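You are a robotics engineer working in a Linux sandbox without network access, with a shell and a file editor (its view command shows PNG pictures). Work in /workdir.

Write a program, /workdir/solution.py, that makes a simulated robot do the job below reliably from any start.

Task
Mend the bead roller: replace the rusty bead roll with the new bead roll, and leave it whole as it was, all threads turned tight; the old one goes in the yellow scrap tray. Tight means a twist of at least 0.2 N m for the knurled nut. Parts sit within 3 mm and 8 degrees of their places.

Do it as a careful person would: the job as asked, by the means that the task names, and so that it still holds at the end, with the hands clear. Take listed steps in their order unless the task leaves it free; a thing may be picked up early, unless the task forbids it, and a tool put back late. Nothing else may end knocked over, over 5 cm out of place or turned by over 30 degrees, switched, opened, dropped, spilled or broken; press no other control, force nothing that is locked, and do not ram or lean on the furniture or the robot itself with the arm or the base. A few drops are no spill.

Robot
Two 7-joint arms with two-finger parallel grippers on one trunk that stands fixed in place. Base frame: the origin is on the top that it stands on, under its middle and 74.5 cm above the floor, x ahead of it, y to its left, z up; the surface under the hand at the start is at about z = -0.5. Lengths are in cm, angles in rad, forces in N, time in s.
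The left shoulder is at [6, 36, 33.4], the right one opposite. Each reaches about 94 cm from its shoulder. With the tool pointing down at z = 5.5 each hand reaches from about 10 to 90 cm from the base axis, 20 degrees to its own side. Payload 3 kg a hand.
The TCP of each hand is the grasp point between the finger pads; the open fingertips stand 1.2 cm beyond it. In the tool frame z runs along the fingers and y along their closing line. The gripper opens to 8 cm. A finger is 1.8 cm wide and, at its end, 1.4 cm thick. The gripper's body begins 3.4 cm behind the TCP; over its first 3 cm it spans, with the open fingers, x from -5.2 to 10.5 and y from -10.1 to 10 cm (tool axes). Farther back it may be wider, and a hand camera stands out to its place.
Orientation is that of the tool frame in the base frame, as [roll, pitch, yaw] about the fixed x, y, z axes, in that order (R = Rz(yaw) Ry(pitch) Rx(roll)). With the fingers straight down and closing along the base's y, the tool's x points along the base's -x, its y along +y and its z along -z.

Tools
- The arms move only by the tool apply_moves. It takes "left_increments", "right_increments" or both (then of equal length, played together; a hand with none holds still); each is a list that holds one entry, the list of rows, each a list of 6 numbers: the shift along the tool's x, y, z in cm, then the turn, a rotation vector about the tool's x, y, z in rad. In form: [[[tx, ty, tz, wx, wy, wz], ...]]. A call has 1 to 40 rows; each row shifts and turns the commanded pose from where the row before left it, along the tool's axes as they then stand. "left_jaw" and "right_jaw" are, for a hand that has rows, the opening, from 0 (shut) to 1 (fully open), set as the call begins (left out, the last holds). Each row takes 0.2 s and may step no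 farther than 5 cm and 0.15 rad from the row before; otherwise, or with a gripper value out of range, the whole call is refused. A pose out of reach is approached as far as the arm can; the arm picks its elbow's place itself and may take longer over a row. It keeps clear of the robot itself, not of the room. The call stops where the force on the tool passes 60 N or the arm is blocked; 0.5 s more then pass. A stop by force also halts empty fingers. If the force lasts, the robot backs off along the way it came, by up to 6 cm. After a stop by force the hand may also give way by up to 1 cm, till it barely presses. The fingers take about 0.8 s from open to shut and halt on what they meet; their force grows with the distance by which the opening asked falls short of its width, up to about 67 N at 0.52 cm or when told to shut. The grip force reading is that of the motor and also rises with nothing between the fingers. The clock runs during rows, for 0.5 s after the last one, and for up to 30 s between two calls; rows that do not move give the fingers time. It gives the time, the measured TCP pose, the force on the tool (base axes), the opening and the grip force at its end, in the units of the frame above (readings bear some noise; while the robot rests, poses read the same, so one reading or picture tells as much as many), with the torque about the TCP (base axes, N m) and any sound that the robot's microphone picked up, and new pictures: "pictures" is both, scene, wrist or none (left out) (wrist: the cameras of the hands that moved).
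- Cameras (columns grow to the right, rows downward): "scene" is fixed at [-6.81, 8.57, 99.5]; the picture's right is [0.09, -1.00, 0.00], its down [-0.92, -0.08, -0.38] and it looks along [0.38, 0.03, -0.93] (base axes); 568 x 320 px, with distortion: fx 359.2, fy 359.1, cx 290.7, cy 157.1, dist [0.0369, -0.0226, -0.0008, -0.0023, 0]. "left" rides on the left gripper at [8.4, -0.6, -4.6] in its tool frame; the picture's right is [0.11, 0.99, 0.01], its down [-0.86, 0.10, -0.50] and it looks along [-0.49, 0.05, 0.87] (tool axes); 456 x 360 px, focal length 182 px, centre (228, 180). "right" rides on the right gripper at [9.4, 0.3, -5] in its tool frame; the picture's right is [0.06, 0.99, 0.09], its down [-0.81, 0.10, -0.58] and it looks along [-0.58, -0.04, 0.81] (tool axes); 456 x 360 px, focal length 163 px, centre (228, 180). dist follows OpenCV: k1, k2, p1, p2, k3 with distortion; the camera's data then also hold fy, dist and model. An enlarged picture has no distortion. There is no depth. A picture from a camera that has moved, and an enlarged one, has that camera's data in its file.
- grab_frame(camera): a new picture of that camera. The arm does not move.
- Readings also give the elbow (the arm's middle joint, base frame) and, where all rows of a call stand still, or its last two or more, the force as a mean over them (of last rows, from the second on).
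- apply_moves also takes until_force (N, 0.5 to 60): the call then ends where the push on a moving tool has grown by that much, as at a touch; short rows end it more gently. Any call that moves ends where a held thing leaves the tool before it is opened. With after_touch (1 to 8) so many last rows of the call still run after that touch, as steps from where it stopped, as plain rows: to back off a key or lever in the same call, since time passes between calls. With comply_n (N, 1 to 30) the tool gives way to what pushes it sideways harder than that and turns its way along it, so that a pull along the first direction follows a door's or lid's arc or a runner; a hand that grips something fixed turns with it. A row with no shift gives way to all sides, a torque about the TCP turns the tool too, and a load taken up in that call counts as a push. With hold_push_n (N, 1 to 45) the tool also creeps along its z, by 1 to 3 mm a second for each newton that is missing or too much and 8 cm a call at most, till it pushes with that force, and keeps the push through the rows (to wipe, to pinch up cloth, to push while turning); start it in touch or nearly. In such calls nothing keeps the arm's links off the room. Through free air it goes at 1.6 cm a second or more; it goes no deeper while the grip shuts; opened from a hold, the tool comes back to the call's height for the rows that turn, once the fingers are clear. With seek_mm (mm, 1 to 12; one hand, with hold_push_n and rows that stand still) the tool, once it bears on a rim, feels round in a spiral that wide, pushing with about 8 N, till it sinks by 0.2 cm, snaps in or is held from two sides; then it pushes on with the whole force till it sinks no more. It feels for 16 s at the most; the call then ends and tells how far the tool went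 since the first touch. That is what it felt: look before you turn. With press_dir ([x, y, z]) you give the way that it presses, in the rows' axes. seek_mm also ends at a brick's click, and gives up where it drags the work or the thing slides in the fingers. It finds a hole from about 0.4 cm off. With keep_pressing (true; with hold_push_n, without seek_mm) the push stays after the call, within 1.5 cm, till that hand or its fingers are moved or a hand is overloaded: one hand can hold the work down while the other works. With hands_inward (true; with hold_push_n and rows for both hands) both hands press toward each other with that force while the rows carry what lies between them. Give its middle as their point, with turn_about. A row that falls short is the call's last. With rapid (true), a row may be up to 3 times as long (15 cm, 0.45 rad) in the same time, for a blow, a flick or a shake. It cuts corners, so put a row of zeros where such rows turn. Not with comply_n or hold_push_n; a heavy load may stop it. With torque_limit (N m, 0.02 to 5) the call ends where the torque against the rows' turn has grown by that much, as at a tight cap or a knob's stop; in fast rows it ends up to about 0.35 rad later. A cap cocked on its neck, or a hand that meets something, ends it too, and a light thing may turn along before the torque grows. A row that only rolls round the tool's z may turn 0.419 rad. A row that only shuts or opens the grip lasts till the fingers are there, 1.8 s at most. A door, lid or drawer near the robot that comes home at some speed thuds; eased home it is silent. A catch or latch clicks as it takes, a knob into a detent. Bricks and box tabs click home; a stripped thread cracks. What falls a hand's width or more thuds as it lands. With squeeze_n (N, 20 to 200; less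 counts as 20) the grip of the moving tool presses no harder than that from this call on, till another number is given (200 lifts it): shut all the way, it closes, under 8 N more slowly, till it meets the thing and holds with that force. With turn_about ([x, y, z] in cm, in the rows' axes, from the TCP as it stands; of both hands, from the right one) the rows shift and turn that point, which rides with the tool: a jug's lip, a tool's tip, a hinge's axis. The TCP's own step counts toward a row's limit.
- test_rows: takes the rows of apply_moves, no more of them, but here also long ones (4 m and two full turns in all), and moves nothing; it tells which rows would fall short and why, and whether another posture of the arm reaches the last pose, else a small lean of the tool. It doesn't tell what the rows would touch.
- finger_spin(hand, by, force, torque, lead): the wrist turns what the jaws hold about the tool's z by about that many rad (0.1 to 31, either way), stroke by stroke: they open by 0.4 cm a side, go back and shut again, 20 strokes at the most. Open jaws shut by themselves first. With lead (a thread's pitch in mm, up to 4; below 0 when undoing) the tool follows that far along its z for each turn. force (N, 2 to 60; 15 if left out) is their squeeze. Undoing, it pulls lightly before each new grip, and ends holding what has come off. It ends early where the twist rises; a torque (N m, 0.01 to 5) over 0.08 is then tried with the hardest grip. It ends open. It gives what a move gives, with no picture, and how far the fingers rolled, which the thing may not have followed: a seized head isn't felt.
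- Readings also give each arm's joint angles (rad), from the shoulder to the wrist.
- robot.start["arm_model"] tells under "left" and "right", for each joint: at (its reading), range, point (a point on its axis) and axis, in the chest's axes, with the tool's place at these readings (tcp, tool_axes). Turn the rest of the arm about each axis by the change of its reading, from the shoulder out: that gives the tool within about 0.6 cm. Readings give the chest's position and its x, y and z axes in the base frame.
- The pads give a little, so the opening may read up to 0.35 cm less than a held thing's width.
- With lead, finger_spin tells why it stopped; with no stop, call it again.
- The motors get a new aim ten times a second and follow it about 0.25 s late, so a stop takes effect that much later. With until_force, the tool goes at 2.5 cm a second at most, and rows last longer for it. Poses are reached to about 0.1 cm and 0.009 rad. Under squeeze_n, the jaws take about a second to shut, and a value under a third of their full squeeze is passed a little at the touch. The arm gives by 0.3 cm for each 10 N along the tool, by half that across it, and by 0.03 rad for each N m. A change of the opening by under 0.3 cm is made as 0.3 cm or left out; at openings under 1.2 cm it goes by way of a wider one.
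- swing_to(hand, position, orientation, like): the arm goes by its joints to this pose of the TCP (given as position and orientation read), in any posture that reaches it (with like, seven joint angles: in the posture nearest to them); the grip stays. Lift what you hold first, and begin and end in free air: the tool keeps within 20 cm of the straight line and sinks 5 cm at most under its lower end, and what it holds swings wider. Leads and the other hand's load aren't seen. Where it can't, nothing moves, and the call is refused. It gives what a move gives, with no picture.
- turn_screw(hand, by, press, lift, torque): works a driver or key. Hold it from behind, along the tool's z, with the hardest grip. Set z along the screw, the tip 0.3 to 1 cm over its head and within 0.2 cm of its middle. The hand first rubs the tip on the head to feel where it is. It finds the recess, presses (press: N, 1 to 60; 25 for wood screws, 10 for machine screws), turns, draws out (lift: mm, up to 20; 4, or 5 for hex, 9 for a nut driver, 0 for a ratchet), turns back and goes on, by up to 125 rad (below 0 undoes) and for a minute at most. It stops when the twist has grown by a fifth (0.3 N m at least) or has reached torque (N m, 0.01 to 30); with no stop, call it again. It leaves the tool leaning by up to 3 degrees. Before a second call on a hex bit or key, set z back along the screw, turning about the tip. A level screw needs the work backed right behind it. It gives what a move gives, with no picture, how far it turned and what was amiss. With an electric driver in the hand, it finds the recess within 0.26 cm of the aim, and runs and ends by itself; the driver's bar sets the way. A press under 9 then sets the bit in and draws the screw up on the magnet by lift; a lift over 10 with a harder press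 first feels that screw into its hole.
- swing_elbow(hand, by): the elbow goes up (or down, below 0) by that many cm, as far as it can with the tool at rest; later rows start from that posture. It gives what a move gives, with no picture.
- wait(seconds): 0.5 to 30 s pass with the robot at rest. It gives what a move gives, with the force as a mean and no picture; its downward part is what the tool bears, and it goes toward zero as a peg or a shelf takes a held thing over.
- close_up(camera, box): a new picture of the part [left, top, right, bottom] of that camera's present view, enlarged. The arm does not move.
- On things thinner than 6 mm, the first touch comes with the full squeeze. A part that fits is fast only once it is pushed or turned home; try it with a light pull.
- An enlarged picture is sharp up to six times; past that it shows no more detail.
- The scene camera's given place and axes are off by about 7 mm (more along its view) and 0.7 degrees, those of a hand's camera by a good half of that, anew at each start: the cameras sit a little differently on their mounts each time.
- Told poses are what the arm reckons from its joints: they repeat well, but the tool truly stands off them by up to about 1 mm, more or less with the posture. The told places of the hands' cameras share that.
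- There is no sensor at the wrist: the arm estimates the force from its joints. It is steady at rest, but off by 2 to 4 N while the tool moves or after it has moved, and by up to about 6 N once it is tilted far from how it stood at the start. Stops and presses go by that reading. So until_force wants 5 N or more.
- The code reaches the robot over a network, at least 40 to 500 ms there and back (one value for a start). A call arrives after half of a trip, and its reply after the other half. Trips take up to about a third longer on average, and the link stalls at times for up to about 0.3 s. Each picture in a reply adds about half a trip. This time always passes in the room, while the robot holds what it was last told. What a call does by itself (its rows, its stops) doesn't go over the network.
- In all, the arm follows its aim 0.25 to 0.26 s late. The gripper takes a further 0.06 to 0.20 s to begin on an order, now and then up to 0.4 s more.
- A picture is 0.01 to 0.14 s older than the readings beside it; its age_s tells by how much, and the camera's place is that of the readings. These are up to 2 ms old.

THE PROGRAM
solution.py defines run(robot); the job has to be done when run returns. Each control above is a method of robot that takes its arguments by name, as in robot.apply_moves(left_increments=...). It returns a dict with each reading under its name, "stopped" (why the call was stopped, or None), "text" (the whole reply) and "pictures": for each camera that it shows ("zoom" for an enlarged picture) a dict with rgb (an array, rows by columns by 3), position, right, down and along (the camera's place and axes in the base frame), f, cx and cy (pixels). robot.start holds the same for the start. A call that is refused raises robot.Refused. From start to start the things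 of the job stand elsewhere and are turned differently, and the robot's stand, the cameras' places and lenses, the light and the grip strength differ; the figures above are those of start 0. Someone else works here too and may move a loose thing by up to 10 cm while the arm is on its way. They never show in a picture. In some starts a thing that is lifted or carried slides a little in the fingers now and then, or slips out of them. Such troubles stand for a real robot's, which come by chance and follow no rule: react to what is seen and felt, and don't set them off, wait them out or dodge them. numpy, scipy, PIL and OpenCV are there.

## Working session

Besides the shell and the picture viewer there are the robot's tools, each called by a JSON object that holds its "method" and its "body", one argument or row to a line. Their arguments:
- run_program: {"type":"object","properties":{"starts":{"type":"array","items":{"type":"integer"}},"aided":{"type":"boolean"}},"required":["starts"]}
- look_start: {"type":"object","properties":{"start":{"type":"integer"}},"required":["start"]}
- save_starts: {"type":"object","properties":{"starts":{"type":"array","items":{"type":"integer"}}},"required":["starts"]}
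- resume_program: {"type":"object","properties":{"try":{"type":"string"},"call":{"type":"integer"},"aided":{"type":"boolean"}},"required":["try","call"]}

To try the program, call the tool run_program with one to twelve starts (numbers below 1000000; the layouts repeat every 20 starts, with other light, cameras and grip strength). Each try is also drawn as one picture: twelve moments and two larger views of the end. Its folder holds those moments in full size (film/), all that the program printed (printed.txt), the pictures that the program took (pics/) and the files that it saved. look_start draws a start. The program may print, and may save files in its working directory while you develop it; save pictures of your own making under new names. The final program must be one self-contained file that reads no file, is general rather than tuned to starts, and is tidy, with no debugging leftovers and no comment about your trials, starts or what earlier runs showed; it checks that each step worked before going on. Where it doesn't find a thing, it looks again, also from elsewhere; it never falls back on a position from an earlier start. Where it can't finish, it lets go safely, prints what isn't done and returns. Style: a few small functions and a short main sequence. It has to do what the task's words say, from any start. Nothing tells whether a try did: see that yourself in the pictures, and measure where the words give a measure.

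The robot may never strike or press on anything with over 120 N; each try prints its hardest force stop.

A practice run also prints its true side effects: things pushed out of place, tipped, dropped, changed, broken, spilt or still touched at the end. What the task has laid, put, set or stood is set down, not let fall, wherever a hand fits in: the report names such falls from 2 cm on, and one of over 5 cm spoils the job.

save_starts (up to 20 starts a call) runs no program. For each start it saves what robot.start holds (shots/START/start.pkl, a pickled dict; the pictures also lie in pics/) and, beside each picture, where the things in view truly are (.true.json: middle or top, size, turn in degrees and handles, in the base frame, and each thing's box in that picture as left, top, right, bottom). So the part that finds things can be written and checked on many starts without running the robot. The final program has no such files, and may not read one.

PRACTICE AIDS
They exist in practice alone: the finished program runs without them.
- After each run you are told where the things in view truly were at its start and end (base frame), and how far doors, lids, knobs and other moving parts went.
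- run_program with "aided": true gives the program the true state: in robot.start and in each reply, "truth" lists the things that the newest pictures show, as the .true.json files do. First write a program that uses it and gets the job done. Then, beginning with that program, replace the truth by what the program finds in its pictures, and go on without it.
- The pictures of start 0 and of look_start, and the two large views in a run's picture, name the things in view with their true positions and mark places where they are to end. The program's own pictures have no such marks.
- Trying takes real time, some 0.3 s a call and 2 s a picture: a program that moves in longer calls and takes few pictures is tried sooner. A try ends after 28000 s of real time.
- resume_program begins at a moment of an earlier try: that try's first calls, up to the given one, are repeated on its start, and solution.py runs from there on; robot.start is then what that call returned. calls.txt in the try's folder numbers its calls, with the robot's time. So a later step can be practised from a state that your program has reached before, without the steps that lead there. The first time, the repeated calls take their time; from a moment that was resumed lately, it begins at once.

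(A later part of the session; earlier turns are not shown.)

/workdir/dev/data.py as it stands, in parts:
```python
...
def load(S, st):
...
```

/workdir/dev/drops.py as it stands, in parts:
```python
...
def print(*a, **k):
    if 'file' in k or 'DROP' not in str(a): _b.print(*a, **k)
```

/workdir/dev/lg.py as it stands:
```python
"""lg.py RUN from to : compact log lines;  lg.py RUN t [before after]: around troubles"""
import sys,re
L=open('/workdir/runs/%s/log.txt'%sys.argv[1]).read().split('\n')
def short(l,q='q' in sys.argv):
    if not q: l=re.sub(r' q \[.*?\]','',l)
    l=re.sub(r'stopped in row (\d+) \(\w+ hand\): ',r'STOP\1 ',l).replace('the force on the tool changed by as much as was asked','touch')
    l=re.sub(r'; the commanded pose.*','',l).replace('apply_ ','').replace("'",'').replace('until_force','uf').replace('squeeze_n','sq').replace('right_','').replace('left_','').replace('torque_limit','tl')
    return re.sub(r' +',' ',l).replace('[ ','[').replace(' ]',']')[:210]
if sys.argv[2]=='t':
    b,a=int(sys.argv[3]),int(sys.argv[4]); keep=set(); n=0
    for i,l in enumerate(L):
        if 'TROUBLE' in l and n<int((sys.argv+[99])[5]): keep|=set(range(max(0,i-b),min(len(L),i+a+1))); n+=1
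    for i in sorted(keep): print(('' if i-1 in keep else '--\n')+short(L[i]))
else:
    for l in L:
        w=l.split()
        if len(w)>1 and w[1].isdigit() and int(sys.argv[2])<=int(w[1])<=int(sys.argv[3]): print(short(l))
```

```bash
cd /workdir && python3 dev/lg.py 035_start74 264 292 q | cut -c1-260; echo; python3 dev/lg.py 035_start77 366 384 q; echo;  python3 dev/lg.py 035_start82 674 695 q
```

```text
 562.5 264 m039 keeper OK - sc [0.93 0.96] d [-0.04 0.03 -0.05] [0.0, -0.007, -0.001] ERR [-4.61 -0.86 -5.52] yaw -10 tilt 0/38 0.0s
 565.5 265 . r 4 {uf: 9} [24.34 15.52 6.06] F [1.4 0.8 -0.3] Mz -0.1 w 3.89 q [2.01 0.63 -0.69 2.2 0.46 0.5 -1.88] 
 565.5 266 m040 bead roller OK - sc [0.83 0.72] d [0.02 -0.01 0.] [0.0, 0.0, -0.001] ERR [0.05 0.03 -0.03] yaw -0 tilt 0/0 0.1s
 565.5 267 m041 keeper OK - sc [0.9 0.89] d [-0.04 -0.01 -0.02] [-0.001, -0.014, -0.001] ERR [-4.63 -0.85 -5.55] yaw -11 tilt 0/39 0.0s
 568.5 268 . r 8 {uf: 9} [24.85 15.4 3.11] F [1.4 2.3 -0.8] Mz -0.21 w 3.89 q [1.95 0.7 -0.64 2.17 0.52 0.47 -1.93] 
 570.0 269 . r 1 {sq: 30, jaw: 0.0} [24.84 15.27 3.08] F [-0.5 -4.2 0.7] Mz -0.28 w 2.82 q [1.95 0.7 -0.64 2.17 0.52 0.47 -1.92] 
 570.0 269 > lift right keeper
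 571.3 270 . r 3 {uf: 15} [24.81 15.29 4.45] F [-0.5 -4.3 -3.5] Mz -0.26 w 2.82 q [1.97 0.67 -0.66 2.18 0.49 0.49 -1.91] 
 571.3 270 > put_on_mat right
 582.0 271 . r 9 [12.18 8.86 6.59] F [2. -0.5 -1.7] Mz -0.03 w 2.82 q [1.16 0.37 0.43 2.47 1.62 -0.05 -3.49] 
 582.0 273 m042 keeper OK right sc [0.43 1.] d [0.18 -0.01 -0.24] [-0.018, -0.004, 0.016] ERR [-14.57 2.27 -1.77] yaw 29 tilt 0/24 0.1s
 582.0 273 m043 keeper OK right sc [0.48 1.] d [0.78 0.02 -0.66] [0.005, 0.002, -0.001] ERR [-13.97 2.26 -1.37] yaw 28 tilt 0/23 0.1s
 582.0 273 m044 keeper OK right sc [0.39 1.] d [0.33 -0. -0.3] [0.014, 0.002, -0.007] ERR [-14.5 2.26 -1.7] yaw 30 tilt 0/25 0.1s
 582.0 273 m045 keeper OK right sc [0.34 1.] d [-0.19 0. -0.2] [-0.008, -0.001, 0.008] ERR [-15.03 2.29 -2.17] yaw 31 tilt 0/26 0.1s
 582.0 273 m046 keeper OK right sc [0.41 1.] d [0.19 -0.01 -0.14] [-0.007, -0.001, 0.009] ERR [-14.54 2.32 -1.86] yaw 26 tilt 0/21 0.1s
 582.0 273 m047 keeper OK right sc [0.38 1.] d [-0. -0. -0.29] [0.015, 0.003, -0.01] ERR [-14.77 2.34 -2.09] yaw 25 tilt 0/20 0.1s
 582.0 273 m048 keeper OK right sc [0.48 1.] d [0.17 0.01 -0.24] [-0.04, -0.01, 0.033] ERR [-14.66 2.23 -1.76] yaw 36 tilt 0/31 0.1s
 582.0 273 m049 keeper OK right sc [0.37 1.] d [-0.07 0.01 -0.31] [0.0, 0.001, 0.001] ERR [-14.96 2.26 -2.05] yaw 34 tilt 0/29 0.1s
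 582.0 273 m050 keeper OK right sc [0.4 1.] d [0.08 0. -0.06] [-0.03, -0.008, 0.026] ERR [-14.57 2.33 -1.95] yaw 24 tilt 0/20 0.1s
 582.0 273 m051 keeper OK right sc [0.39 1.] d [-0.08 -0. -0.32] [-0.029, -0.007, 0.025] ERR [-14.73 2.34 -2.08] yaw 24 tilt 0/20 0.1s
 582.0 273 m052 keeper OK right sc [0.47 1.] d [0.28 0.01 -0.18] [0.017, 0.003, -0.013] ERR [-14.67 2.23 -1.77] yaw 37 tilt 0/32 0.1s
 582.0 273 m053 keeper OK right sc [0.43 1.] d [0.1 0.02 -0.47] [-0.0, -0.002, -0.0] ERR [-14.84 2.22 -1.89] yaw 38 tilt 0/33 0.1s
 582.0 273 m054 keeper OK right sc [0.39 1.] d [-0.02 -0. -0.05] [-0.074, -0.016, 0.059] ERR [-14.54 2.35 -1.95] yaw 22 tilt 0/19 0.1s
 582.0 273 m055 keeper OK right sc [0.4 1.] d [-0.2 -0.01 -0.31] [-0.087, -0.019, 0.07] ERR [-14.72 2.35 -2.09] yaw 23 tilt 0/19 0.1s
 582.0 273 m056 keeper OK right sc [0.47 1.] d [0.41 0.01 -0.14] [0.068, 0.015, -0.053] ERR [-14.68 2.2 -1.72] yaw 40 tilt 0/35 0.1s
 582.0 273 m057 keeper NO right sc [0.28 1.] d [0. 0. 0.] [0.0, 0.0, 0.0] ERR [-15.07 2.32 -2.27] yaw 43 tilt 0/39 0.1s
 582.0 273 m058 keeper NO right sc [0.31 0.75] d [0. 0. 0.] [0.0, -0.0, -0.0] ERR [-14.51 2.36 -1.98] yaw 13 tilt 0/18 0.1s
 582.0 273 m059 keeper NO right sc [0.3 0.5] d [0. 0. 0.] [0.0, -0.0, -0.0] ERR [-14.54 2.49 -2.36] yaw 13 tilt 0/18 0.1s
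 582.0 273 m060 keeper NO right sc [0.44 0.6] d [0. 0. 0.] [-0.0, -0.0, -0.0] ERR [-15.11 2.14 -1.83] yaw 48 tilt 0/46 0.1s
 582.0 273 m061 keeper NO right sc [0.24 1.] d [0. 0. 0.] [-0.0, -0.0, -0.0] ERR [-15.15 2.27 -2.21] yaw 48 tilt 0/46 0.1s
 582.0 273 m062 keeper OK right sc [0.35 1.] d [-0.2 0. -0.21] [-0.064, -0.015, 0.049] ERR [-14.5 2.27 -1.74] yaw 11 tilt 0/19 0.1s
 582.0 273 m063 keeper NO right sc [0.25 0.43] d [0. 0. 0.] [0.0, 0.0, -0.0] ERR [-14.44 2.51 -2.33] yaw 9 tilt 0/21 0.1s
 586.8 274 . r 2 {uf: 9} [12.08 8.88 5.16] F [-0.8 0.5 -2.6] Mz -0.2 w 2.82 q [2.1 0.45 -0.46 2.43 1.99 0.15 -3.64] right hand out of reach, approached as far as the arm can: row 2 (row 2: the arm would meet th
 586.8 274 > lower right
 587.7 275 . r 10 {uf: 6} [12.07 8.88 5.16] F [-0.9 0.6 -2.6] Mz -0.21 w 2.82 q [2.1 0.45 -0.46 2.43 1.99 0.15 -3.64] right hand out of reach, approached as far as the arm can: row 1 (row 1: the arm would meet 
 587.7 275 = lower 3.381
 589.1 276 . r 3 {jaw: 0.49} [12.08 8.53 6.08] F [0.1 0. -3.] Mz -0.22 w 3.92 q [2.09 0.41 -0.45 2.45 1.95 0.13 -3.62] right hand out of reach, approached as far as the arm can: row 2 (row 2: the arm would meet
 589.1 278 m064 keeper NO - sc [0.27 0.59] d [0. 0. 0.] [0.0, 0.0, -0.0] ERR [-14.74 2.24 -3.18] yaw 32 tilt 0/26 0.1s
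 589.1 278 m065 keeper NO - sc [0.35 0.6] d [0. 0. 0.] [0.0, 0.0, -0.0] ERR [-14.74 2.24 -3.18] yaw 32 tilt 0/26 0.1s
 589.1 278 > find keeper
 590.7 279 . r 5 [12.1 8.55 7.28] F [-0.2 0.3 -1.8] Mz -0.29 w 3.92 q [2.04 0.36 -0.4 2.47 1.88 0.09 -3.57] right hand out of reach, approached as far as the arm can: row 1 (row 1: the arm would meet the robots
 597.9 280 . r 13 {jaw: 0.62} [14.7 6.25 10.74] F [1.6 1.2 -2.3] Mz -0.23 w 5.02 q [2.07 0.2 -0.47 2.67 1.19 -0.01 -2.72] right hand out of reach, approached as far as the arm can: row 3 (row 3: the arm would m
 601.5 281 . r 6 {uf: 9} [16.81 2.12 12.87] F [1.6 0. -1.7] Mz -0.16 w 5.02 q [2.86 0.06 -1.34 2.83 1.02 -0.01 -2.64] right hand out of reach, approached as far as the arm can: row 6 (row 6: joint 1 at its end 
 601.5 281 !! TROUBLE the right arm does not reach that far
 601.5 281 > find keeper
 602.4 282 . r 3 [16.82 2.13 12.87] F [1.6 0. -1.5] Mz -0.17 w 5.02 q [2.86 0.06 -1.34 2.82 1.02 -0.01 -2.64] right hand out of reach, approached as far as the arm can: row 1 (row 1: joint 1 at its end (1 is at
 603.9 283 . r 11 {jaw: 0.62} [16.84 2.06 12.87] F [1.2 -0.3 -1.4] Mz -0.14 w 5.02 q [2.87 0.07 -1.35 2.83 1.02 -0.01 -2.63] right hand out of reach, approached as far as the arm can: row 1 (row 1: joint 1 at i
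 604.8 284 . r 6 {uf: 9} [16.92 1.99 12.84] F [0.7 -0.6 -0.7] Mz -0.12 w 5.02 q [2.88 0.06 -1.36 2.83 1.03 -0.01 -2.63] right hand out of reach, approached as far as the arm can: row 1 (row 1: joint 1 at its en
 604.8 284 !! TROUBLE the right arm does not reach that far
 604.8 284 > find keeper
 605.6 285 . r 3 [16.92 1.99 12.84] F [0.5 -0.5 -0.7] Mz -0.12 w 5.02 q [2.88 0.06 -1.36 2.83 1.03 -0.01 -2.63] right hand out of reach, approached as far as the arm can: row 1 (row 1: joint 1 at its end (1 is 
 608.0 286 . r 15 {jaw: 0.62} [16.96 2.02 12.84] F [0.4 -0.8 -0.6] Mz -0.14 w 5.02 q [2.86 0.06 -1.34 2.83 1.02 -0.01 -2.63] right hand out of reach, approached as far as the arm can: row 1 (row 1: joint 1 at i
 608.8 287 . r 6 {uf: 9} [16.99 1.91 12.86] F [0.3 -0.2 -1.2] Mz -0.12 w 5.02 q [2.87 0.06 -1.35 2.83 1.02 -0.01 -2.64] right hand out of reach, approached as far as the arm can: row 1 (row 1: joint 1 at its en
 608.8 287 !! TROUBLE the right arm does not reach that far
 608.8 287 > find keeper
 609.7 288 . r 3 [17. 1.91 12.86] F [0.3 -0.5 -1.2] Mz -0.11 w 5.02 q [2.87 0.06 -1.35 2.83 1.02 -0.01 -2.63] right hand out of reach, approached as far as the arm can: row 1 (row 1: joint 1 at its end (1 is at
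 611.1 289 . r 14 {jaw: 0.62} [17. 1.91 12.86] F [0.1 -0.4 -1.2] Mz -0.12 w 5.02 q [2.87 0.06 -1.35 2.83 1.02 -0.01 -2.63] right hand out of reach, approached as far as the arm can: row 1 (row 1: joint 1 at its
 612.0 290 . r 6 {uf: 9} [17.07 1.85 12.82] F [0.5 0.1 -1.6] Mz -0.07 w 5.02 q [2.88 0.06 -1.36 2.83 1.02 -0.01 -2.64] right hand out of reach, approached as far as the arm can: row 1 (row 1: joint 1 at its end
 612.0 290 !! TROUBLE the right arm does not reach that far
 612.0 290 > find keeper
 612.8 291 . r 3 [17.06 1.85 12.82] F [0.2 0.1 -1.6] Mz -0.08 w 5.02 q [2.88 0.06 -1.36 2.83 1.02 -0.01 -2.64] right hand out of reach, approached as far as the arm can: row 1 (row 1: joint 1 at its end (1 is a
 614.7 292 . r 13 {jaw: 0.62} [17.06 1.85 12.82] F [0.4 0.2 -1.6] Mz -0.09 w 5.02 q [2.88 0.06 -1.36 2.83 1.02 -0.01 -2.64] right hand out of reach, approached as far as the arm can: row 1 (row 1: joint 1 at it

 776.0 366 . l 8 {uf: 9} [35.64 50.54 1.74] F [1. 0.7 -0.4] Mz 0.09 w 3.94 q [0.68 0.76 -1.1 2.64 1.51 1.13 -3.07] 
 777.6 367 . l 1 {sq: 30, jaw: 0.0} [35.63 50.54 1.75] F [1.2 0.8 -0.2] Mz 0.09 w 2.82 q [0.68 0.76 -1.1 2.64 1.51 1.13 -3.07] 
 777.6 367 > lift left knurled nut
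 778.8 368 . l 3 {uf: 15} [35.63 50.53 3.01] F [1.6 -0.6 -0.9] Mz 0.04 w 2.82 q [0.72 0.72 -1.15 2.66 1.47 1.12 -3.05] 
 778.8 368 > put_on_mat left
 781.5 369 . l 10 [36.16 50.29 5.6] F [0.4 1. -0.2] Mz 0.11 w 2.82 q [1.59 1.31 -1.03 2.74 1.12 0.62 -1.9] 
 781.5 371 m093 knurled nut OK left sc [0.66 1.] d [0.06 -0. -0.03] [0.0, -0.047, 0.0] ERR [-0.03 0. -0.06] yaw -19 tilt 18/16 0.1s
 781.5 371 m094 knurled nut OK left sc [0.53 1.] d [0.01 -0.02 0.05] [0.0, -0.071, 0.002] ERR [-0.05 0.01 -0.15] yaw -19 tilt 18/14 0.1s
 781.5 371 m095 knurled nut OK left sc [0.68 1.] d [0.11 -0.01 -0.03] [0.001, -0.091, 0.001] ERR [-0.03 -0.01 -0.06] yaw -19 tilt 18/17 0.1s
 781.5 371 m096 knurled nut OK left sc [0.72 1.] d [-0.01 -0. -0.33] [0.0, -0.087, 0.0] ERR [-0.03 -0.02 -0.21] yaw -19 tilt 18/18 0.1s
 781.5 371 m097 knurled nut OK left sc [0.62 1.] d [0.02 0. -0.09] [-0.0, 0.013, 0.0] ERR [-0.03 0.01 -0.01] yaw -19 tilt 18/15 0.0s
 781.5 371 m098 knurled nut OK left sc [0.69 1.] d [-0.05 -0.01 -0.35] [-0.0, -0.026, 0.001] ERR [-0.04 0.03 -0.15] yaw -19 tilt 18/13 0.0s
 781.5 371 m099 knurled nut OK left sc [0.65 1.] d [0.07 -0.01 0.02] [0.0, -0.096, 0.0] ERR [-0.03 -0.04 -0.17] yaw -19 tilt 18/22 0.0s
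 781.5 371 m100 knurled nut OK left sc [0.66 1.] d [0.04 -0.01 -0.33] [0.0, -0.111, 0.001] ERR [-0.03 -0.04 -0.22] yaw -19 tilt 18/21 0.0s
 781.5 371 m101 knurled nut OK left sc [0.69 1.] d [-0.08 -0. 0.02] [-0.0, 0.023, 0.0] ERR [-0.05 0.04 -0.1] yaw -19 tilt 18/11 0.0s
 781.5 371 m102 knurled nut OK left sc [0.68 1.] d [-0.11 -0.01 -0.3] [-0.0, -0.004, 0.001] ERR [-0.05 0.05 -0.17] yaw -19 tilt 18/10 0.0s
 781.5 371 m103 knurled nut OK left sc [0.59 1.] d [0.16 -0. 0.03] [0.0, -0.153, 0.0] ERR [-0.02 -0.06 -0.15] yaw -19 tilt 18/24 0.1s
 781.5 371 m104 knurled nut OK left sc [0.61 1.] d [0.1 -0. -0.32] [0.0, -0.162, 0.0] ERR [-0.02 -0.06 -0.22] yaw -19 tilt 18/24 0.0s
 781.5 371 m105 knurled nut OK left sc [0.66 1.] d [-0.12 -0. 0.09] [-0.0, 0.039, 0.0] ERR [-0.06 0.09 -0.1] yaw -19 tilt 18/6 0.0s
 781.5 371 m106 knurled nut OK left sc [0.66 1.] d [-0.16 -0.01 -0.24] [-0.0, 0.015, 0.001] ERR [-0.06 0.1 -0.18] yaw -19 tilt 18/5 0.0s
 781.5 371 m107 knurled nut OK left sc [0.49 1.] d [0.3 -0. 0.02] [0.001, -0.233, -0.0] ERR [-0.01 -0.09 -0.09] yaw -19 tilt 18/28 0.1s
 781.5 371 m108 knurled nut OK left sc [0.41 1.] d [0.19 -0.01 -0.32] [0.0, -0.067, 0.001] ERR [-0.03 -0.03 -0.27] yaw -19 tilt 18/38 0.0s
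 781.5 371 m109 knurled nut OK left sc [0.66 1.] d [-0.2 -0.01 0.2] [-0.0, 0.065, 0.001] ERR [-0.08 0.16 -0.1] yaw -19 tilt 18/1 0.0s
 781.5 371 m110 knurled nut OK left sc [0.69 1.] d [-0.23 -0. -0.15] [-0.0, 0.047, 0.0] ERR [-0.08 0.17 -0.16] yaw -19 tilt 18/2 0.0s
 781.5 371 m111 knurled nut OK left sc [0.38 1.] d [0.39 -0.01 0.07] [0.0, -0.087, 0.001] ERR [-0.04 -0.01 -0.17] yaw -20 tilt 18/45 0.1s
 781.5 371 m112 knurled nut OK left sc [0.38 1.] d [0.35 -0.01 -0.28] [-0.0, -0.089, 0.001] ERR [-0.04 0. -0.23] yaw -19 tilt 18/45 0.0s
 781.5 371 m113 knurled nut OK left sc [0.62 1.] d [-0.29 0. 0.24] [-0.001, 0.15, 0.0] ERR [-0.08 0.18 -0.06] yaw -19 tilt 18/4 0.0s
 781.5 371 m114 knurled nut OK left sc [0.6 1.] d [-0.38 -0. -0.07] [-0.0, 0.139, 0.001] ERR [-0.08 0.18 -0.19] yaw -19 tilt 18/5 0.0s
 784.7 372 . l 1 {uf: 9} [36.11 50.36 3.] F [-1.4 2.1 1.6] Mz 0.06 w 2.82 q [1.52 1.31 -0.96 2.7 1.17 0.58 -1.9] 
 784.7 372 > lower left
 787.1 373 . l 9 {uf: 6} [36.23 50.34 1.27] F [0. 1.9 0.8] Mz 0.14 w 2.82 q [1.49 1.33 -0.91 2.67 1.21 0.56 -1.9] 
 787.1 373 = lower 0.189
 788.5 374 . l 3 {jaw: 0.5} [36.93 47.68 4.17] F [-0.9 1.8 -1.3] Mz 0.21 w 4.02 q [1.62 1.31 -1.02 2.7 1.1 0.67 -1.82] 
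 788.5 376 m115 knurled nut OK - sc [0.53 0.92] d [0.18 -0.31 -0.05] [-0.001, -0.035, 0.002] ERR [0.04 -0.16 0.45] yaw -18 tilt 0/17 0.1s
 788.5 376 m116 knurled nut OK - sc [0.7 0.94] d [0.08 -0.04 -0.36] [0.001, -0.242, 0.0] ERR [-0.02 -0.03 0.16] yaw -18 tilt 0/5 0.1s
 788.5 376 grip 2.1 left [36.16 50.84 1.33] in part [0. 0. 1.55] lean 0.08 twist 0.02 strain 0.00 clear 0.14 0.0s
 788.5 376 > lay_aside knurled nut
 788.5 376 > lay_aside bridge bar
 788.5 376 grip 0.3 right [25.2 5.2 10.11] in part [0. 0. 1.4] lean 0.00 twist 1.53 strain 0.00 clear 1.99 0.0s
 788.5 376 > reach_for bridge bar right
 794.0 377 . l 18 [38. 55.96 34.99] F [0.1 -0.1 -1.] Mz -0.03 w 4.02 q [1.17 1.18 -2.04 2.32 0.68 1.71 -1.29] 
 799.6 378 . r 26 {jaw: 0.51} [26.34 1.39 18.56] F [0.4 -0.4 -0.8] Mz 0.06 w 4.2 q [-0.64 0.83 1.68 2.55 -1.05 1.04 -1.39] right hand out of reach, approached as far as the arm can: row 25 (row 25: the arm woul
 802.6 379 . r 6 {uf: 9} [28.03 -4.03 20.63] F [2. 1.9 1.4] Mz 0.1 w 4.2 q [-0.9 0.92 1.84 2.65 -1.04 1.12 -1.48] 
 802.6 379 !! TROUBLE the right arm does not reach that far
 802.6 379 > lay_aside bridge bar
 802.6 379 grip 0.3 right [25.2 5.2 10.11] in part [0. 0. 1.4] lean 0.00 twist 1.53 strain 0.00 clear 1.99 0.0s
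 802.6 379 > reach_for bridge bar right
 803.9 380 . r 6 {jaw: 0.51} [26.42 1.24 22.55] F [1.1 -1.4 -0.7] Mz 0.04 w 4.2 q [-0.7 0.88 1.81 2.53 -0.98 1.15 -1.57] right hand out of reach, approached as far as the arm can: row 3 (row 3: the arm would me
 806.8 381 . r 6 {uf: 9} [28.14 -4.19 24.2] F [3.6 1.2 0.3] Mz 0.05 w 4.2 q [-0.93 0.98 1.94 2.62 -0.98 1.23 -1.65] 
 806.8 381 !! TROUBLE the right arm does not reach that far
 806.8 381 > lay_aside bridge bar
 806.8 381 grip 0.3 right [25.2 5.2 10.11] in part [0. 0. 1.4] lean 0.00 twist 1.53 strain 0.00 clear 1.99 0.0s
 806.8 381 > reach_for bridge bar right
 808.4 382 . r 8 {jaw: 0.51} [31.79 2.92 22.99] F [2.7 1. 0.] Mz 0.01 w 4.2 q [-0.64 0.89 1.71 2.39 -0.99 1.18 -1.73] right hand out of reach, approached as far as the arm can: row 4 (row 4: the arm would meet 
 811.4 383 . r 6 {uf: 9} [32.93 -2.74 24.68] F [1.6 2.1 1.8] Mz 0.06 w 4.2 q [-0.87 0.96 1.85 2.49 -0.98 1.24 -1.8] 
 811.4 383 !! TROUBLE the right arm does not reach that far
 811.4 383 > lay_aside bridge bar
 811.4 383 grip 0.3 right [25.2 5.2 10.11] in part [0. 0. 1.4] lean 0.00 twist 1.53 strain 0.00 clear 1.99 0.0s
 811.4 383 > reach_for bridge bar right
 812.5 384 . r 6 {jaw: 0.51} [30.94 -0.78 26.68] F [1.6 0.9 0.4] Mz 0.11 w 4.2 q [-0.82 0.94 1.89 2.46 -0.93 1.26 -1.77] right hand out of reach, approached as far as the arm can: row 2 (row 2: the arm would me

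1383.8 674 . r 4 {uf: 9} [30.68 2.79 4.79] F [0. -1.7 0.1] Mz -0.11 w 3.82 q [1.71 0.65 -0.78 2.19 0.85 1.1 -3.09] 
1383.8 676 m217 keeper OK - sc [0.95 0.98] d [-0.01 -0.03 0.02] [0.001, 0.012, -0.004] ERR [-7.24 8.79 0.01] yaw 54 tilt 0/178 0.1s
1386.5 677 . r 8 {uf: 9} [29.49 2.47 2.19] F [0.7 0.2 0.7] Mz 0.02 w 3.82 q [1.68 0.69 -0.73 2.19 0.9 1.06 -3.12] 
1388.1 678 . r 1 {sq: 30, jaw: 0.0} [29.49 2.47 2.18] F [0.6 0.4 0.8] Mz 0.03 w 2.6 q [1.68 0.69 -0.73 2.19 0.9 1.06 -3.12] 
1388.1 678 > lift right keeper
1389.3 679 . r 3 {uf: 15} [29.52 2.47 3.6] F [-0.4 0.7 -2.2] Mz -0.03 w 2.6 q [1.71 0.67 -0.76 2.2 0.88 1.08 -3.11] 
1389.3 679 > put_on_mat right
1403.7 680 . r 19 [47.1 -23.4 6.09] F [1.7 -4.1 -3.3] Mz 0.19 w 2.6 q [1.65 0.97 -0.7 2.64 1.08 -0.41 -2.47] 
1403.7 682 m218 keeper OK right sc [0.97 1.] d [-0.14 -0.02 0.07] [0.004, -0.018, -0.002] ERR [-0.01 0.03 -0.19] yaw -8 tilt 100/100 0.1s
1405.2 683 . r 1 {uf: 9} [47.15 -23.49 5.78] F [0.9 -2.4 -3.] Mz 0.11 w 2.6 q [1.65 0.98 -0.69 2.63 1.08 -0.41 -2.47] STOP1 the arm was blocked
1405.2 683 > lower right
1408.4 684 . r 14 {uf: 6} [47.18 -23.26 2.9] F [2.2 -4.5 -4.1] Mz 0.22 w 2.6 q [1.58 1.03 -0.63 2.6 0.98 -0.44 -2.35] STOP13 the arm was blocked (forearm on something outside)
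1408.4 684 = lower 1.169
1410.0 685 . r 3 {jaw: 0.48} [44.4 -21.75 5.35] F [2.8 -4.3 -2.2] Mz 0.12 w 3.92 q [1.79 1. -0.71 2.67 1.12 -0.33 -2.39] 
1410.0 687 m219 keeper NO - sc [0.12 0.27] d [0. 0. 0.] [-0.0, 0.0, 0.0] ERR [1.04 -1.03 1.33] yaw -6 tilt 90/101 0.1s
1410.0 687 m220 keeper NO - sc [0.32 0.66] d [0. 0. 0.] [-0.0, 0.0, 0.0] ERR [1.04 -1.03 1.33] yaw -6 tilt 90/101 0.1s
1410.0 687 > find keeper
1412.7 688 . r 5 [44.45 -21.71 21.43] F [2.3 -2.1 -3.1] Mz 0.0 w 3.92 q [1.89 0.45 -0.98 2.56 1.94 -0.57 -3.66] right hand out of reach, approached as far as the arm can: row 5 (row 5: joint 6, 7 at its end (1 
1414.0 689 . r 17 {jaw: 0.62} [44.47 -21.86 21.4] F [2.7 -2.1 -2.] Mz -0.05 w 5.0 q [1.88 0.45 -0.98 2.56 1.95 -0.57 -3.66] right hand out of reach, approached as far as the arm can: row 1 (row 1: joint 6, 7 at
1417.1 690 . r 6 {uf: 9} [43.96 -26.83 24.47] F [1.1 -1.5 -3.8] Mz 0.12 w 5.0 q [2.17 0.34 -1.35 2.7 1.82 -0.57 -3.66] 
1417.1 690 !! TROUBLE the right arm does not reach that far
1417.1 690 > find keeper
1421.8 691 . r 17 {jaw: 0.62} [43.98 -26.86 24.48] F [1.2 -1.9 -3.5] Mz 0.14 w 5.0 q [2.17 0.34 -1.35 2.7 1.82 -0.57 -3.66] right hand out of reach, approached as far as the arm can: row 1 (row 1: joint 6, 7 at
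1424.3 692 . r 6 {uf: 9} [43.66 -30.3 26.34] F [1.8 -2.8 -1.4] Mz 0.04 w 5.0 q [2.46 0.3 -1.71 2.79 1.74 -0.57 -3.66] right hand out of reach, approached as far as the arm can: row 5 (row 5: joint 6, 7 at its e
1424.3 692 !! TROUBLE the right arm does not reach that far
1424.3 692 > find keeper
1429.3 693 . r 18 {jaw: 0.62} [43.78 -30.31 26.29] F [0.3 -3.1 -1.7] Mz 0.18 w 5.0 q [2.45 0.3 -1.7 2.79 1.73 -0.57 -3.64] right hand out of reach, approached as far as the arm can: row 1 (row 1: joint 6, 7 at 
1430.5 694 . r 6 {uf: 9} [43.66 -31.25 26.75] F [1.1 -2.4 -1.3] Mz 0.1 w 5.0 q [2.54 0.3 -1.81 2.81 1.71 -0.57 -3.65] right hand out of reach, approached as far as the arm can: row 2 (row 2: joint 6, 7 at its e
1430.5 694 !! TROUBLE the right arm does not reach that far
1430.5 694 > find keeper
1435.7 695 . r 18 {jaw: 0.62} [43.68 -31.22 26.64] F [1.4 -1.4 -1.7] Mz 0.06 w 5.0 q [2.52 0.29 -1.79 2.8 1.71 -0.58 -3.65] right hand out of reach, approached as far as the arm can: row 1 (row 1: joint 6, 7 at
```

```bash
cd /workdir && cat > dev/txt.py <<'E'
"""txt.py RUN call...: reply text of these calls"""
import sys,pickle
f=open('/workdir/runs/%s/replies.pkl'%sys.argv[1],'rb'); R=[]
try:
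    while 1:
        x=pickle.load(f)
        if 'refused' not in x[2]: R.append(x)
except EOFError: pass
for n in map(int,sys.argv[2:]):
    k,kw,r=R[n]
    print(n,k,[l for l in r['text'].split('\n') if not any(l.startswith(p) for p in('left_','right_','chest','clock'))][:4], r.get('left_position'), r.get('right_joint angles'))
E
python3 dev/txt.py 035_start74 279 280 281 283; python3 dev/txt.py 035_start77 378 379 380; python3 dev/txt.py 035_start82 689 690 691
```

```text
279 apply_moves ["right hand out of reach, approached as far as the arm can: row 1 (row 1: the arm would meet the robot's body; short by 2.4 cm and 0.0 rad)", "right joints allow a turn about the tool's z of: [6.283, 0.0]"] [38.05, 56.06, 34.97] [2.044, 0.361, -0.403, 2.47, 1.881, 0.094, -3.567]
280 apply_moves ["right hand out of reach, approached as far as the arm can: row 3 (row 3: the arm would meet the robot's body; short by 1.7 cm and 0.087 rad)", "right joints allow a turn about the tool's z of: [4.887, 0.0]"] [38.06, 56.05, 34.97] [2.068, 0.197, -0.466, 2.67, 1.192, -0.005, -2.716]
281 apply_moves ['right hand out of reach, approached as far as the arm can: row 6 (row 6: joint 1 at its end (1 is at the shoulder); short by 0.9 cm and 0.0 rad)', "right joints allow a turn about the tool's z of: [4.887, -1.222]"] [38.06, 56.05, 34.97] [2.862, 0.063, -1.342, 2.826, 1.019, -0.007, -2.637]
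283 apply_moves ['right hand out of reach, approached as far as the arm can: row 1 (row 1: joint 1 at its end (1 is at the shoulder); short by 2.2 cm and 0.122 rad)', "right joints allow a turn about the tool's z of: [4.887, -1.222]"] [38.06, 56.05, 34.97] [2.871, 0.065, -1.351, 2.826, 1.025, -0.007, -2.632]
378 apply_moves ['right hand out of reach, approached as far as the arm can: row 25 (row 25: the arm would meet the other arm; short by 2.0 cm and 0.122 rad)', "right joints allow a turn about the tool's z of: [4.014, -2.269]"] [38.0, 55.96, 34.97] [-0.639, 0.833, 1.682, 2.55, -1.052, 1.037, -1.389]
379 apply_moves ["right joints allow a turn about the tool's z of: [4.014, -2.269]"] [38.01, 55.95, 34.97] [-0.904, 0.918, 1.836, 2.653, -1.045, 1.119, -1.482]
380 apply_moves ['right hand out of reach, approached as far as the arm can: row 3 (row 3: the arm would meet the other arm; short by 0.9 cm and 0.017 rad)', "right joints allow a turn about the tool's z of: [4.189, -2.269]"] [37.97, 56.01, 34.99] [-0.703, 0.878, 1.808, 2.527, -0.981, 1.145, -1.566]
689 apply_moves ['right hand out of reach, approached as far as the arm can: row 1 (row 1: joint 6, 7 at its end (1 is at the shoulder); short by 0.5 cm and 0.105 rad)', "right joints allow a turn about the tool's z of: [6.283, 0.0]", 'hardest press of base, trunk or arm so far: 70 N', 'stops so far: 6, the hardest at 62 N'] [37.94, 56.08, 35.02] [1.883, 0.45, -0.979, 2.555, 1.946, -0.571, -3.662]
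690 apply_moves ["right joints allow a turn about the tool's z of: [6.283, 0.0]", 'hardest press of base, trunk or arm so far: 70 N', 'stops so far: 6, the hardest at 62 N'] [37.94, 56.09, 35.01] [2.173, 0.339, -1.349, 2.7, 1.822, -0.571, -3.658]
691 apply_moves ['right hand out of reach, approached as far as the arm can: row 1 (row 1: joint 6, 7 at its end (1 is at the shoulder); short by 0.5 cm and 0.105 rad)', "right joints allow a turn about the tool's z of: [6.283, 0.0]", 'hardest press of base, trunk or arm so far: 70 N', 'stops so far: 6, the hardest at 62 N'] [37.95, 56.08, 35.02] [2.169, 0.339, -1.347, 2.7, 1.824, -0.571, -3.658]
```

```bash
cd /workdir && python3 dev/lg.py 035_start83 t 8 0 6 | tail -20 | cut -c1-200; echo; grep -n "R[0-9][0-9][0-9] " runs/035_start83/log.txt | tail -4; echo ==81; python3 dev/lg.py 035_start81 t 12 0 3 | tail -14| cut -c1-200
```

```text
--
 697.1 327 . r 14 {jaw: 0.62} [36.22 0.39 27.94] F [0.5 -1.6 1.3] Mz 0.1 w 5.02 
 697.1 328 > inspect keeper
 701.4 329 . r 14 {jaw: 0.62} [31.01 5.98 12.17] F [-1.3 -1.1 2.] Mz 0.1 w 5.02 
 705.6 332 . r 14 {jaw: 0.62} [36.04 2.05 9.6] F [-0.3 -1.8 0.6] Mz 0.0 w 5.02 
 710.0 335 . r 15 {jaw: 0.62} [31.98 1.98 12.18] F [0.6 -1.6 1.8] Mz 0.14 w 5.02 
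 714.2 338 . r 14 {jaw: 0.62} [32.02 -2.02 12.02] F [-0.5 -3.3 1.7] Mz -0.04 w 5.02 
 714.2 340 R067 keeper OK 1 90 ERR [-0.06 0.06 -0.01] yaw 59 tilt 90/90 24.7s [0.89 0.98] [0.88 0.98] [0.6 0.99]
 714.2 340 = inspect 1.0
 714.2 340 !! TROUBLE the keeper was not where it had been
--
 763.3 354 . r 14 {jaw: 0.62} [35.96 0.45 28.] F [-0.2 -1.8 1.5] Mz 0.1 w 5.02 
 763.3 355 > inspect keeper
 767.4 356 . r 14 {jaw: 0.62} [30.91 5.87 12.07] F [-1.3 -1.4 1.1] Mz 0.07 w 5.02 
 771.6 359 . r 14 {jaw: 0.62} [36.04 2.03 9.62] F [0.1 -0.5 0.8] Mz 0.23 w 5.02 
 776.0 362 . r 15 {jaw: 0.62} [31.96 2. 12.16] F [0.4 -1.7 1.6] Mz 0.14 w 5.02 
 780.2 365 . r 14 {jaw: 0.62} [31.98 -2.03 12.13] F [-0.2 -1. 1.8] Mz 0.13 w 5.02 
 780.2 367 R071 keeper OK 1 90 ERR [-0.05 0.06 -0.02] yaw 52 tilt 90/91 23.6s [0.9 0.99] [0.9 0.99] [0.6 0.98]
 780.2 367 = inspect 1.0
 780.2 367 !! TROUBLE the keeper was not where it had been

442: 909.3 421      R079 keeper OK 1 90 ERR [-0.06  0.07 -0.  ] yaw 54 tilt 90/91 23.3s [0.9  0.99] [0.89 0.99] [0.57 0.98]
463: 973.6 448      R083 keeper OK 1 90 ERR [-0.05  0.07  0.  ] yaw 68 tilt 90/90 24.0s [0.86 0.98] [0.86 0.98] [0.58 0.98]
484:1038.5 475      R087 keeper OK 1 90 ERR [-0.06  0.07  0.04] yaw 45 tilt 90/90 23.7s [0.87 0.99] [0.87 0.99] [0.53 0.98]
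505:1103.5 502      R091 keeper OK 1 90 ERR [-0.06  0.06  0.01] yaw 59 tilt 90/90 24.2s [0.89 0.98] [0.89 0.98] [0.53 0.99]
==81
--
 374.2 169 . r 1 [27.04 17.47 12.51] F [0.2 -1.1 -0.1] Mz 0.09 w 2.85 
 374.2 169 = holds_fast 1.0
 377.5 170 . r 12 {jaw: 0.51} [27.04 17.46 12.36] F [1.8 -1.4 -0.8] Mz -0.1 w 4.03 
 380.6 171 . r 10 {sq: 30, jaw: 0.0} [27.03 17.5 12.46] F [1.1 -1.2 -0.5] Mz -0.11 w 2.85 
 380.6 171 > holds_fast right
 381.4 172 . r 1 [27.01 17.46 12.79] F [1. -1. 0.2] Mz -0.08 w 2.85 
 381.4 172 = holds_fast 0.0
 381.4 172 > lift right knurled nut
 382.6 173 . r 3 {uf: 15} [27.11 17.54 14.09] F [0.9 -0.9 -1.8] Mz -0.14 w 2.85 
 382.6 173 > lay_aside knurled nut
 382.6 173 > put_on_mat right
 384.0 174 . r 2 {jaw: 0.46} [27.06 17.47 22.11] F [0.5 -0.2 -0.5] Mz 0.04 w 3.66 
 384.0 174 !! TROUBLE DROP knu
```

```bash
cd /workdir && echo == 78; grep -n "TROUBLE\| R[0-9][0-9][0-9] \|grip \|blocked\|press of" runs/035_start78/log.txt | cut -c1-190 | sed -n 5,24p; grep "bead roller" runs/035_start78/log.txt | awk '{print}' | cut -c1-130 | awk 'NR%3==0' | tail -12; echo == 72; grep -n "TROUBLE" runs/035_start72/log.txt | head -12
```

```text
== 78
18:  35.9  25  R006 new roll OK 4 4 ERR [ 0.16 -0.22 -0.27] yaw -1 tilt 11/1 0.7s [0.59 0.98] [0.47 0.67] [0.24 1.  ]
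21:  35.9  25   grip 1.0 right [31.84 15.   10.94] in part [0.   0.   1.55] lean 0.00 twist -1.78 strain 0.00 clear 0.35 0.0s
76: 138.2  65    !! TROUBLE the knurled nut slipped out of the fingers
88: 171.0  86    R012 knurled nut OK 1 50 ERR [0.02 0.04 0.02] yaw -4 tilt 0/1 10.7s [0.86 0.99] [0.85 1.  ] [0.86 0.99]
91: 171.0  86   grip 0.0 right [31.81 15.06 11.8 ] in part [0.   0.   1.55] lean 0.02 twist 0.20 strain 0.00 clear 1.21 0.0s
113: 204.3 103   grip 0.6 right [19.68  6.07 10.93] in part [0.   0.   1.55] lean 0.00 twist -1.93 strain 0.00 clear 0.35 0.0s
181: 319.6 152    !! TROUBLE DROP knu
193: 354.6 173    R024 knurled nut OK 1 50 ERR [-0.   -0.04 -0.01] yaw -10 tilt 0/0 11.1s [0.82 0.99] [0.81 0.98] [0.8  0.99]
195: 354.6 173  grip 152.9 right [17.6   2.17  1.27] in part [0.   0.   1.55] lean 0.01 twist 1.36 strain 0.00 clear -0.17 0.2s
198: 354.6 173    !! TROUBLE no hand can get at the knurled nut
210: 408.7 194    R025 knurled nut OK 1 50 ERR [-0.   -0.03 -0.01] yaw -49 tilt 0/1 10.8s [0.77 1.  ] [0.74 1.  ] [0.75 0.98]
212: 408.7 194  grip 190.5 right [17.59  2.16  1.27] in part [0.   0.   1.55] lean 0.01 twist -1.42 strain 0.00 clear -0.21 0.2s
215: 408.7 194    !! TROUBLE no hand can get at the knurled nut
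227: 461.8 215    R026 knurled nut OK 1 50 ERR [ 0.02 -0.04  0.01] yaw 65 tilt 0/1 11.3s [0.79 0.99] [0.79 0.98] [0.78 0.99]
229: 461.8 215  grip 133.4 right [17.61  2.16  1.29] in part [0.   0.   1.55] lean 0.01 twist -1.53 strain 0.00 clear -0.14 0.2s
232: 461.8 215    !! TROUBLE no hand can get at the knurled nut
244: 515.9 236    R027 knurled nut OK 1 50 ERR [-0.   -0.03 -0.01] yaw 27 tilt 0/0 10.1s [0.79 0.99] [0.8  0.99] [0.78 0.99]
246: 515.9 236  grip 179.6 right [17.59  2.17  1.27] in part [0.   0.   1.55] lean 0.01 twist -1.67 strain 0.00 clear -0.19 0.2s
249: 515.9 236    !! TROUBLE no hand can get at the knurled nut
261: 568.1 257    R028 knurled nut OK 1 50 ERR [-0.01 -0.04 -0.  ] yaw 66 tilt 0/0 11.4s [0.82 0.99] [0.81 1.  ] [0.8  0.99]
  48.4  27    m007 bead roller OK - sc [0.88 0.81] d [ 0.01 -0.01 -0.  ] [0.0, 0.0, -0.001] ERR [-0.03  0.01 -0.04] yaw 0 tilt 0/0
 185.9  88    m013 bead roller OK - sc [0.75 0.63] d [-0.08 -0.07  0.  ] [0.0, 0.0, 0.001] ERR [ 0.01  0.03 -0.05] yaw 1 tilt 0/0 
 212.2 108    m021 bead roller OK - sc [0.94 0.86] d [-0.01 -0.01 -0.  ] [0.0, 0.0, -0.002] ERR [-0.05 -0.06 -0.05] yaw 0 tilt 0/0
== 72
58: 107.5  53    !! TROUBLE DROP knu
125: 239.6 111    !! TROUBLE DROP knu
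158: 304.6 144    !! TROUBLE DROP bri
190: 351.2 176    !! TROUBLE DROP kee
276: 532.1 263    !! TROUBLE DROP kee
308: 608.1 293   !! TROUBLE DROP rus
368: 693.7 341    !! TROUBLE DROP new
600:1413.5 739   !! TROUBLE the new roll is nowhere to be seen
831:2136.5 1136   !! TROUBLE the new roll is nowhere to be seen
966:2553.4 1365   !! TROUBLE the right arm does not reach that far
1198:3308.4 1763   !! TROUBLE the new roll is nowhere to be seen
1429:3992.3 2160   !! TROUBLE the new roll is nowhere to be seen
```

```bash
cd /workdir && python3 dev/lg.py 035_start83 340 347 | cut -c1-200; echo ==81; python3 dev/lg.py 035_start81 192 212 q| cut -c1-230; echo ==78;  python3 dev/lg.py 035_start78 284 302 q| cut -c1-230; echo == 72;  python3 dev/lg.py 035_start72 338 342
```

```text
 714.2 340 R067 keeper OK 1 90 ERR [-0.06 0.06 -0.01] yaw 59 tilt 90/90 24.7s [0.89 0.98] [0.88 0.98] [0.6 0.99]
 714.2 340 = inspect 1.0
 714.2 340 !! TROUBLE the keeper was not where it had been
 714.2 340 > turn_over keeper
 714.2 340 > reach_for keeper right
 744.4 341 . r 18 {jaw: 0.49} [36.05 -1.17 7.73] F [0.1 -1.5 1.3] Mz 0.13 w 3.94 
 744.4 343 m068 keeper OK - sc [0.97 1.] d [-0.03 0.11 -0.02] [0.021, -0.011, -0.011] ERR [-0.07 0.17 -0.05] yaw 53 tilt 90/91 0.1s
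 747.4 344 . r 4 {uf: 9} [36.15 0.56 4.11] F [1.5 -1.6 1.8] Mz 0.39 w 3.94 
 747.4 346 m069 keeper NO - sc [0. 1.] d [0. 0. 0.] [0.0, -0.0, -0.0] ERR [-0.07 0.17 -0.05] yaw 53 tilt 90/91 0.0s
 747.4 346 m070 keeper NO - sc [0. 1.] d [0. 0. 0.] [0.0, -0.0, -0.0] ERR [-0.07 0.17 -0.05] yaw 53 tilt 90/91 0.0s
 747.4 346 > find keeper
 749.8 347 . r 5 [35.97 0.46 24.] F [0. 0.7 0.7] Mz 0.2 w 3.94 
==81
 415.5 193 . r 14 {jaw: 0.62} [31.05 16.98 28.39] F [0.9 -1.4 -0.7] Mz 0.0 w 4.96 q [1.62 0.18 -0.51 1.99 0.1 0.99 -2.87] 
 415.5 195 R032 knurled nut OK 1 50 ERR [0.06 -0.05 -0.] yaw 11 tilt 0/1 11.8s [0.75 0.98] [0.76 0.96] [0.76 0.95]
 415.5 195 = inspect 1.0
 415.5 195 > lay_aside knurled nut
 415.5 195 grip 0.0 right [27.05 17.44 12.45] in part [0. 0. 1.55] lean 0.01 twist 0.06 strain 0.01 clear 1.23 0.0s
 415.5 195 > reach_for knurled nut right
 431.4 196 . r 14 {jaw: 0.51} [26.93 17.45 19.48] F [1.3 -0.1 -0.8] Mz -0.03 w 4.11 q [1.91 0.33 -0.73 2.12 0.3 0.78 -1.05] 
 431.4 197 m033 bead roller OK - sc [0.9 0.75] d [-0.03 -0.01 0.01] [0.0, 0.0, -0.001] ERR [0.03 -0.04 -0.] yaw 0 tilt 0/0 0.1s
 431.4 198 m034 knurled nut OK bead sc [0.79 1.] d [-0.01 0.03 0.01] [0.0, 0.0, -0.001] ERR [0.07 -0.08 0.02] yaw 11 tilt 0/1 0.0s
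 434.2 199 . r 4 {uf: 9} [27. 17.36 15.39] F [0.4 -0.8 -0.1] Mz 0.03 w 4.11 q [1.85 0.41 -0.67 2.13 0.36 0.7 -1.09] 
 434.2 200 m035 bead roller OK - sc [0.85 0.82] d [0.01 0.02 0.01] [0.0, 0.0, 0.0] ERR [0.04 -0.02 0.01] yaw 0 tilt 0/0 0.1s
 434.2 201 m036 knurled nut OK bead sc [0.84 1.] d [0.01 0.01 -0.05] [-0.0, 0.0, 0.004] ERR [0.08 -0.07 -0.01] yaw 11 tilt 0/1 0.1s
 437.1 202 . r 8 {uf: 9} [27.1 17.45 12.53] F [0.5 -1. 0.3] Mz -0.06 w 4.11 q [1.83 0.48 -0.63 2.12 0.43 0.67 -1.15] 
 438.6 203 . r 1 {sq: 30, jaw: 0.0} [27.1 17.45 12.54] F [0.6 -0.9 0.4] Mz -0.06 w 2.81 q [1.83 0.48 -0.63 2.12 0.43 0.67 -1.15] 
 438.6 203 > lift right knurled nut
 439.8 204 . r 3 {uf: 15} [27.1 17.44 12.54] F [1. 0.2 -0.2] Mz 0.02 w 2.81 q [1.83 0.48 -0.63 2.12 0.43 0.67 -1.14] STOP3 touch
 441.6 205 . r 3 {jaw: 0.51} [26.99 17.4 16.5] F [0.8 -1.3 -0.9] Mz -0.05 w 4.11 q [1.86 0.39 -0.67 2.12 0.34 0.73 -1.09] 
 441.6 205 !! TROUBLE the knurled nut does not come free
 441.6 205 > find knurled nut
 442.6 206 . r 2 [27.1 17.37 24.06] F [-0.9 1.1 -0.9] Mz 0.04 w 4.11 q [1.93 0.24 -0.76 2.09 0.2 0.88 -0.99] 
 443.9 207 . r 3 {jaw: 0.62} [32.77 25.11 27.87] F [1. -0.4 -0.2] Mz -0.02 w 5.0 q [1.76 0.52 -0.74 1.63 0.38 1.15 -0.93] 
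 447.6 209 . r 14 {jaw: 0.62} [31.1 17.41 28.06] F [-0.1 -0.2 -0.5] Mz -0.06 w 5.0 q [2.24 0.43 -1.22 1.97 0.47 1.05 0.9] 
 451.3 211 . r 14 {jaw: 0.62} [31.11 17.4 28.07] F [0.9 1. -0.5] Mz 0.03 w 5.0 q [1.93 0.26 -0.84 1.97 0.22 1.01 -0.94] 
==78
 653.8 284 . r 14 {jaw: 0.62} [33.94 1.95 27.95] F [0.8 -1.2 -0.2] Mz 0.1 w 4.97 q [0.67 -0.17 0.26 2.4 0.06 0.91 -0.83] 
 657.8 286 . r 15 {jaw: 0.62} [29.99 1.92 27.88] F [1.2 -0.9 -0.7] Mz 0.33 w 4.97 q [0.89 -0.23 0.12 2.47 0.03 0.9 -2.81] 
 657.8 287 > inspect knurled nut
 662.3 288 . r 13 {jaw: 0.62} [22.18 13.42 14.19] F [0.1 -0.4 0.2] Mz 0.15 w 4.97 q [1.04 0.23 0.21 2.33 -0.07 0.59 -0.62] 
 666.9 291 . r 14 {jaw: 0.62} [21.04 -1.97 14.17] F [-0.4 -0.2 -0.3] Mz 0.3 w 4.97 q [1.02 -0.13 0.14 2.81 0.05 0.45 1.18] 
 671.7 294 . r 16 {jaw: 0.62} [21.1 -1.92 9.11] F [0.1 -0.4 -0.3] Mz 0.35 w 4.97 q [1.15 0.06 0.01 2.81 -0.03 0.28 -0.77] 
 675.8 297 . r 13 {jaw: 0.62} [29.02 1.94 17.09] F [-1.7 -1.6 -0.8] Mz 0.33 w 4.97 q [1.02 -0.02 0. 2.58 0.01 0.59 -2.8] 
 675.8 299 R030 knurled nut OK 1 50 ERR [-0.01 -0.04 0.01] yaw -9 tilt 0/1 10.9s [0.87 0.99] [0.85 1.] [0.84 0.99]
 675.8 299 = inspect 1.0
 675.8 299 grip 198.1 right [17.59 2.16 1.29] in part [0. 0. 1.55] lean 0.01 twist 1.39 strain 0.00 clear -0.21 0.2s
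 675.8 299 > turn_over knurled nut
 675.8 299 > reach_for knurled nut right
 698.2 300 . r 4 {jaw: 0.49} [16.51 2.55 10.38] F [9.9 -1.3 55.2] Mz 0.31 w 3.96 q [1.33 0.07 -0.1 2.77 -0.69 0.18 -1.52] 
 699.4 301 . r 6 {uf: 9} [16.43 2.46 10.44] F [0.2 0.9 4.6] Mz 0.21 w 3.96 q [1.32 0.06 -0.1 2.78 -0.69 0.16 -1.52] STOP1 touch
 699.4 301 !! TROUBLE the right arm does not reach that far
 699.4 301 > withdraw
 713.3 302 . r 27 [41.99 -47.79 38.36] F [-0.9 -0.2 0.6] Mz 0.16 w 3.96 q [0.21 -0.41 -0.42 2.28 -0.21 1.53 -0.11] 
== 72
 687.3 338 . l 1 {sq: 45, jaw: 0.0} [36.11 37.21 3.02] F [1.1 -2.1 -0.6] Mz -0.07 w 2.91 
 687.3 338 > lift left new roll
 689.1 339 . l 6 {uf: 15} [36.12 37.17 5.88] F [1.9 -0.5 -6.5] Mz -0.07 w 2.91 
 689.1 339 > guide_in left new roll
 692.3 340 . l 10 [35.91 3.92 15.22] F [1.2 0.9 -4.6] Mz -0.15 w 2.91 
 693.7 341 . l 2 {jaw: 0.47} [35.95 -3.5 16.88] F [1.2 0.4 -1.8] Mz -0.14 w 3.81 
 693.7 341 !! TROUBLE DROP new
 693.7 341 > find new roll
 694.7 342 . l 2 [35.94 -3.5 24.03] F [2.8 -0.6 -1.5] Mz -0.21 w 3.81 heard: thud
```

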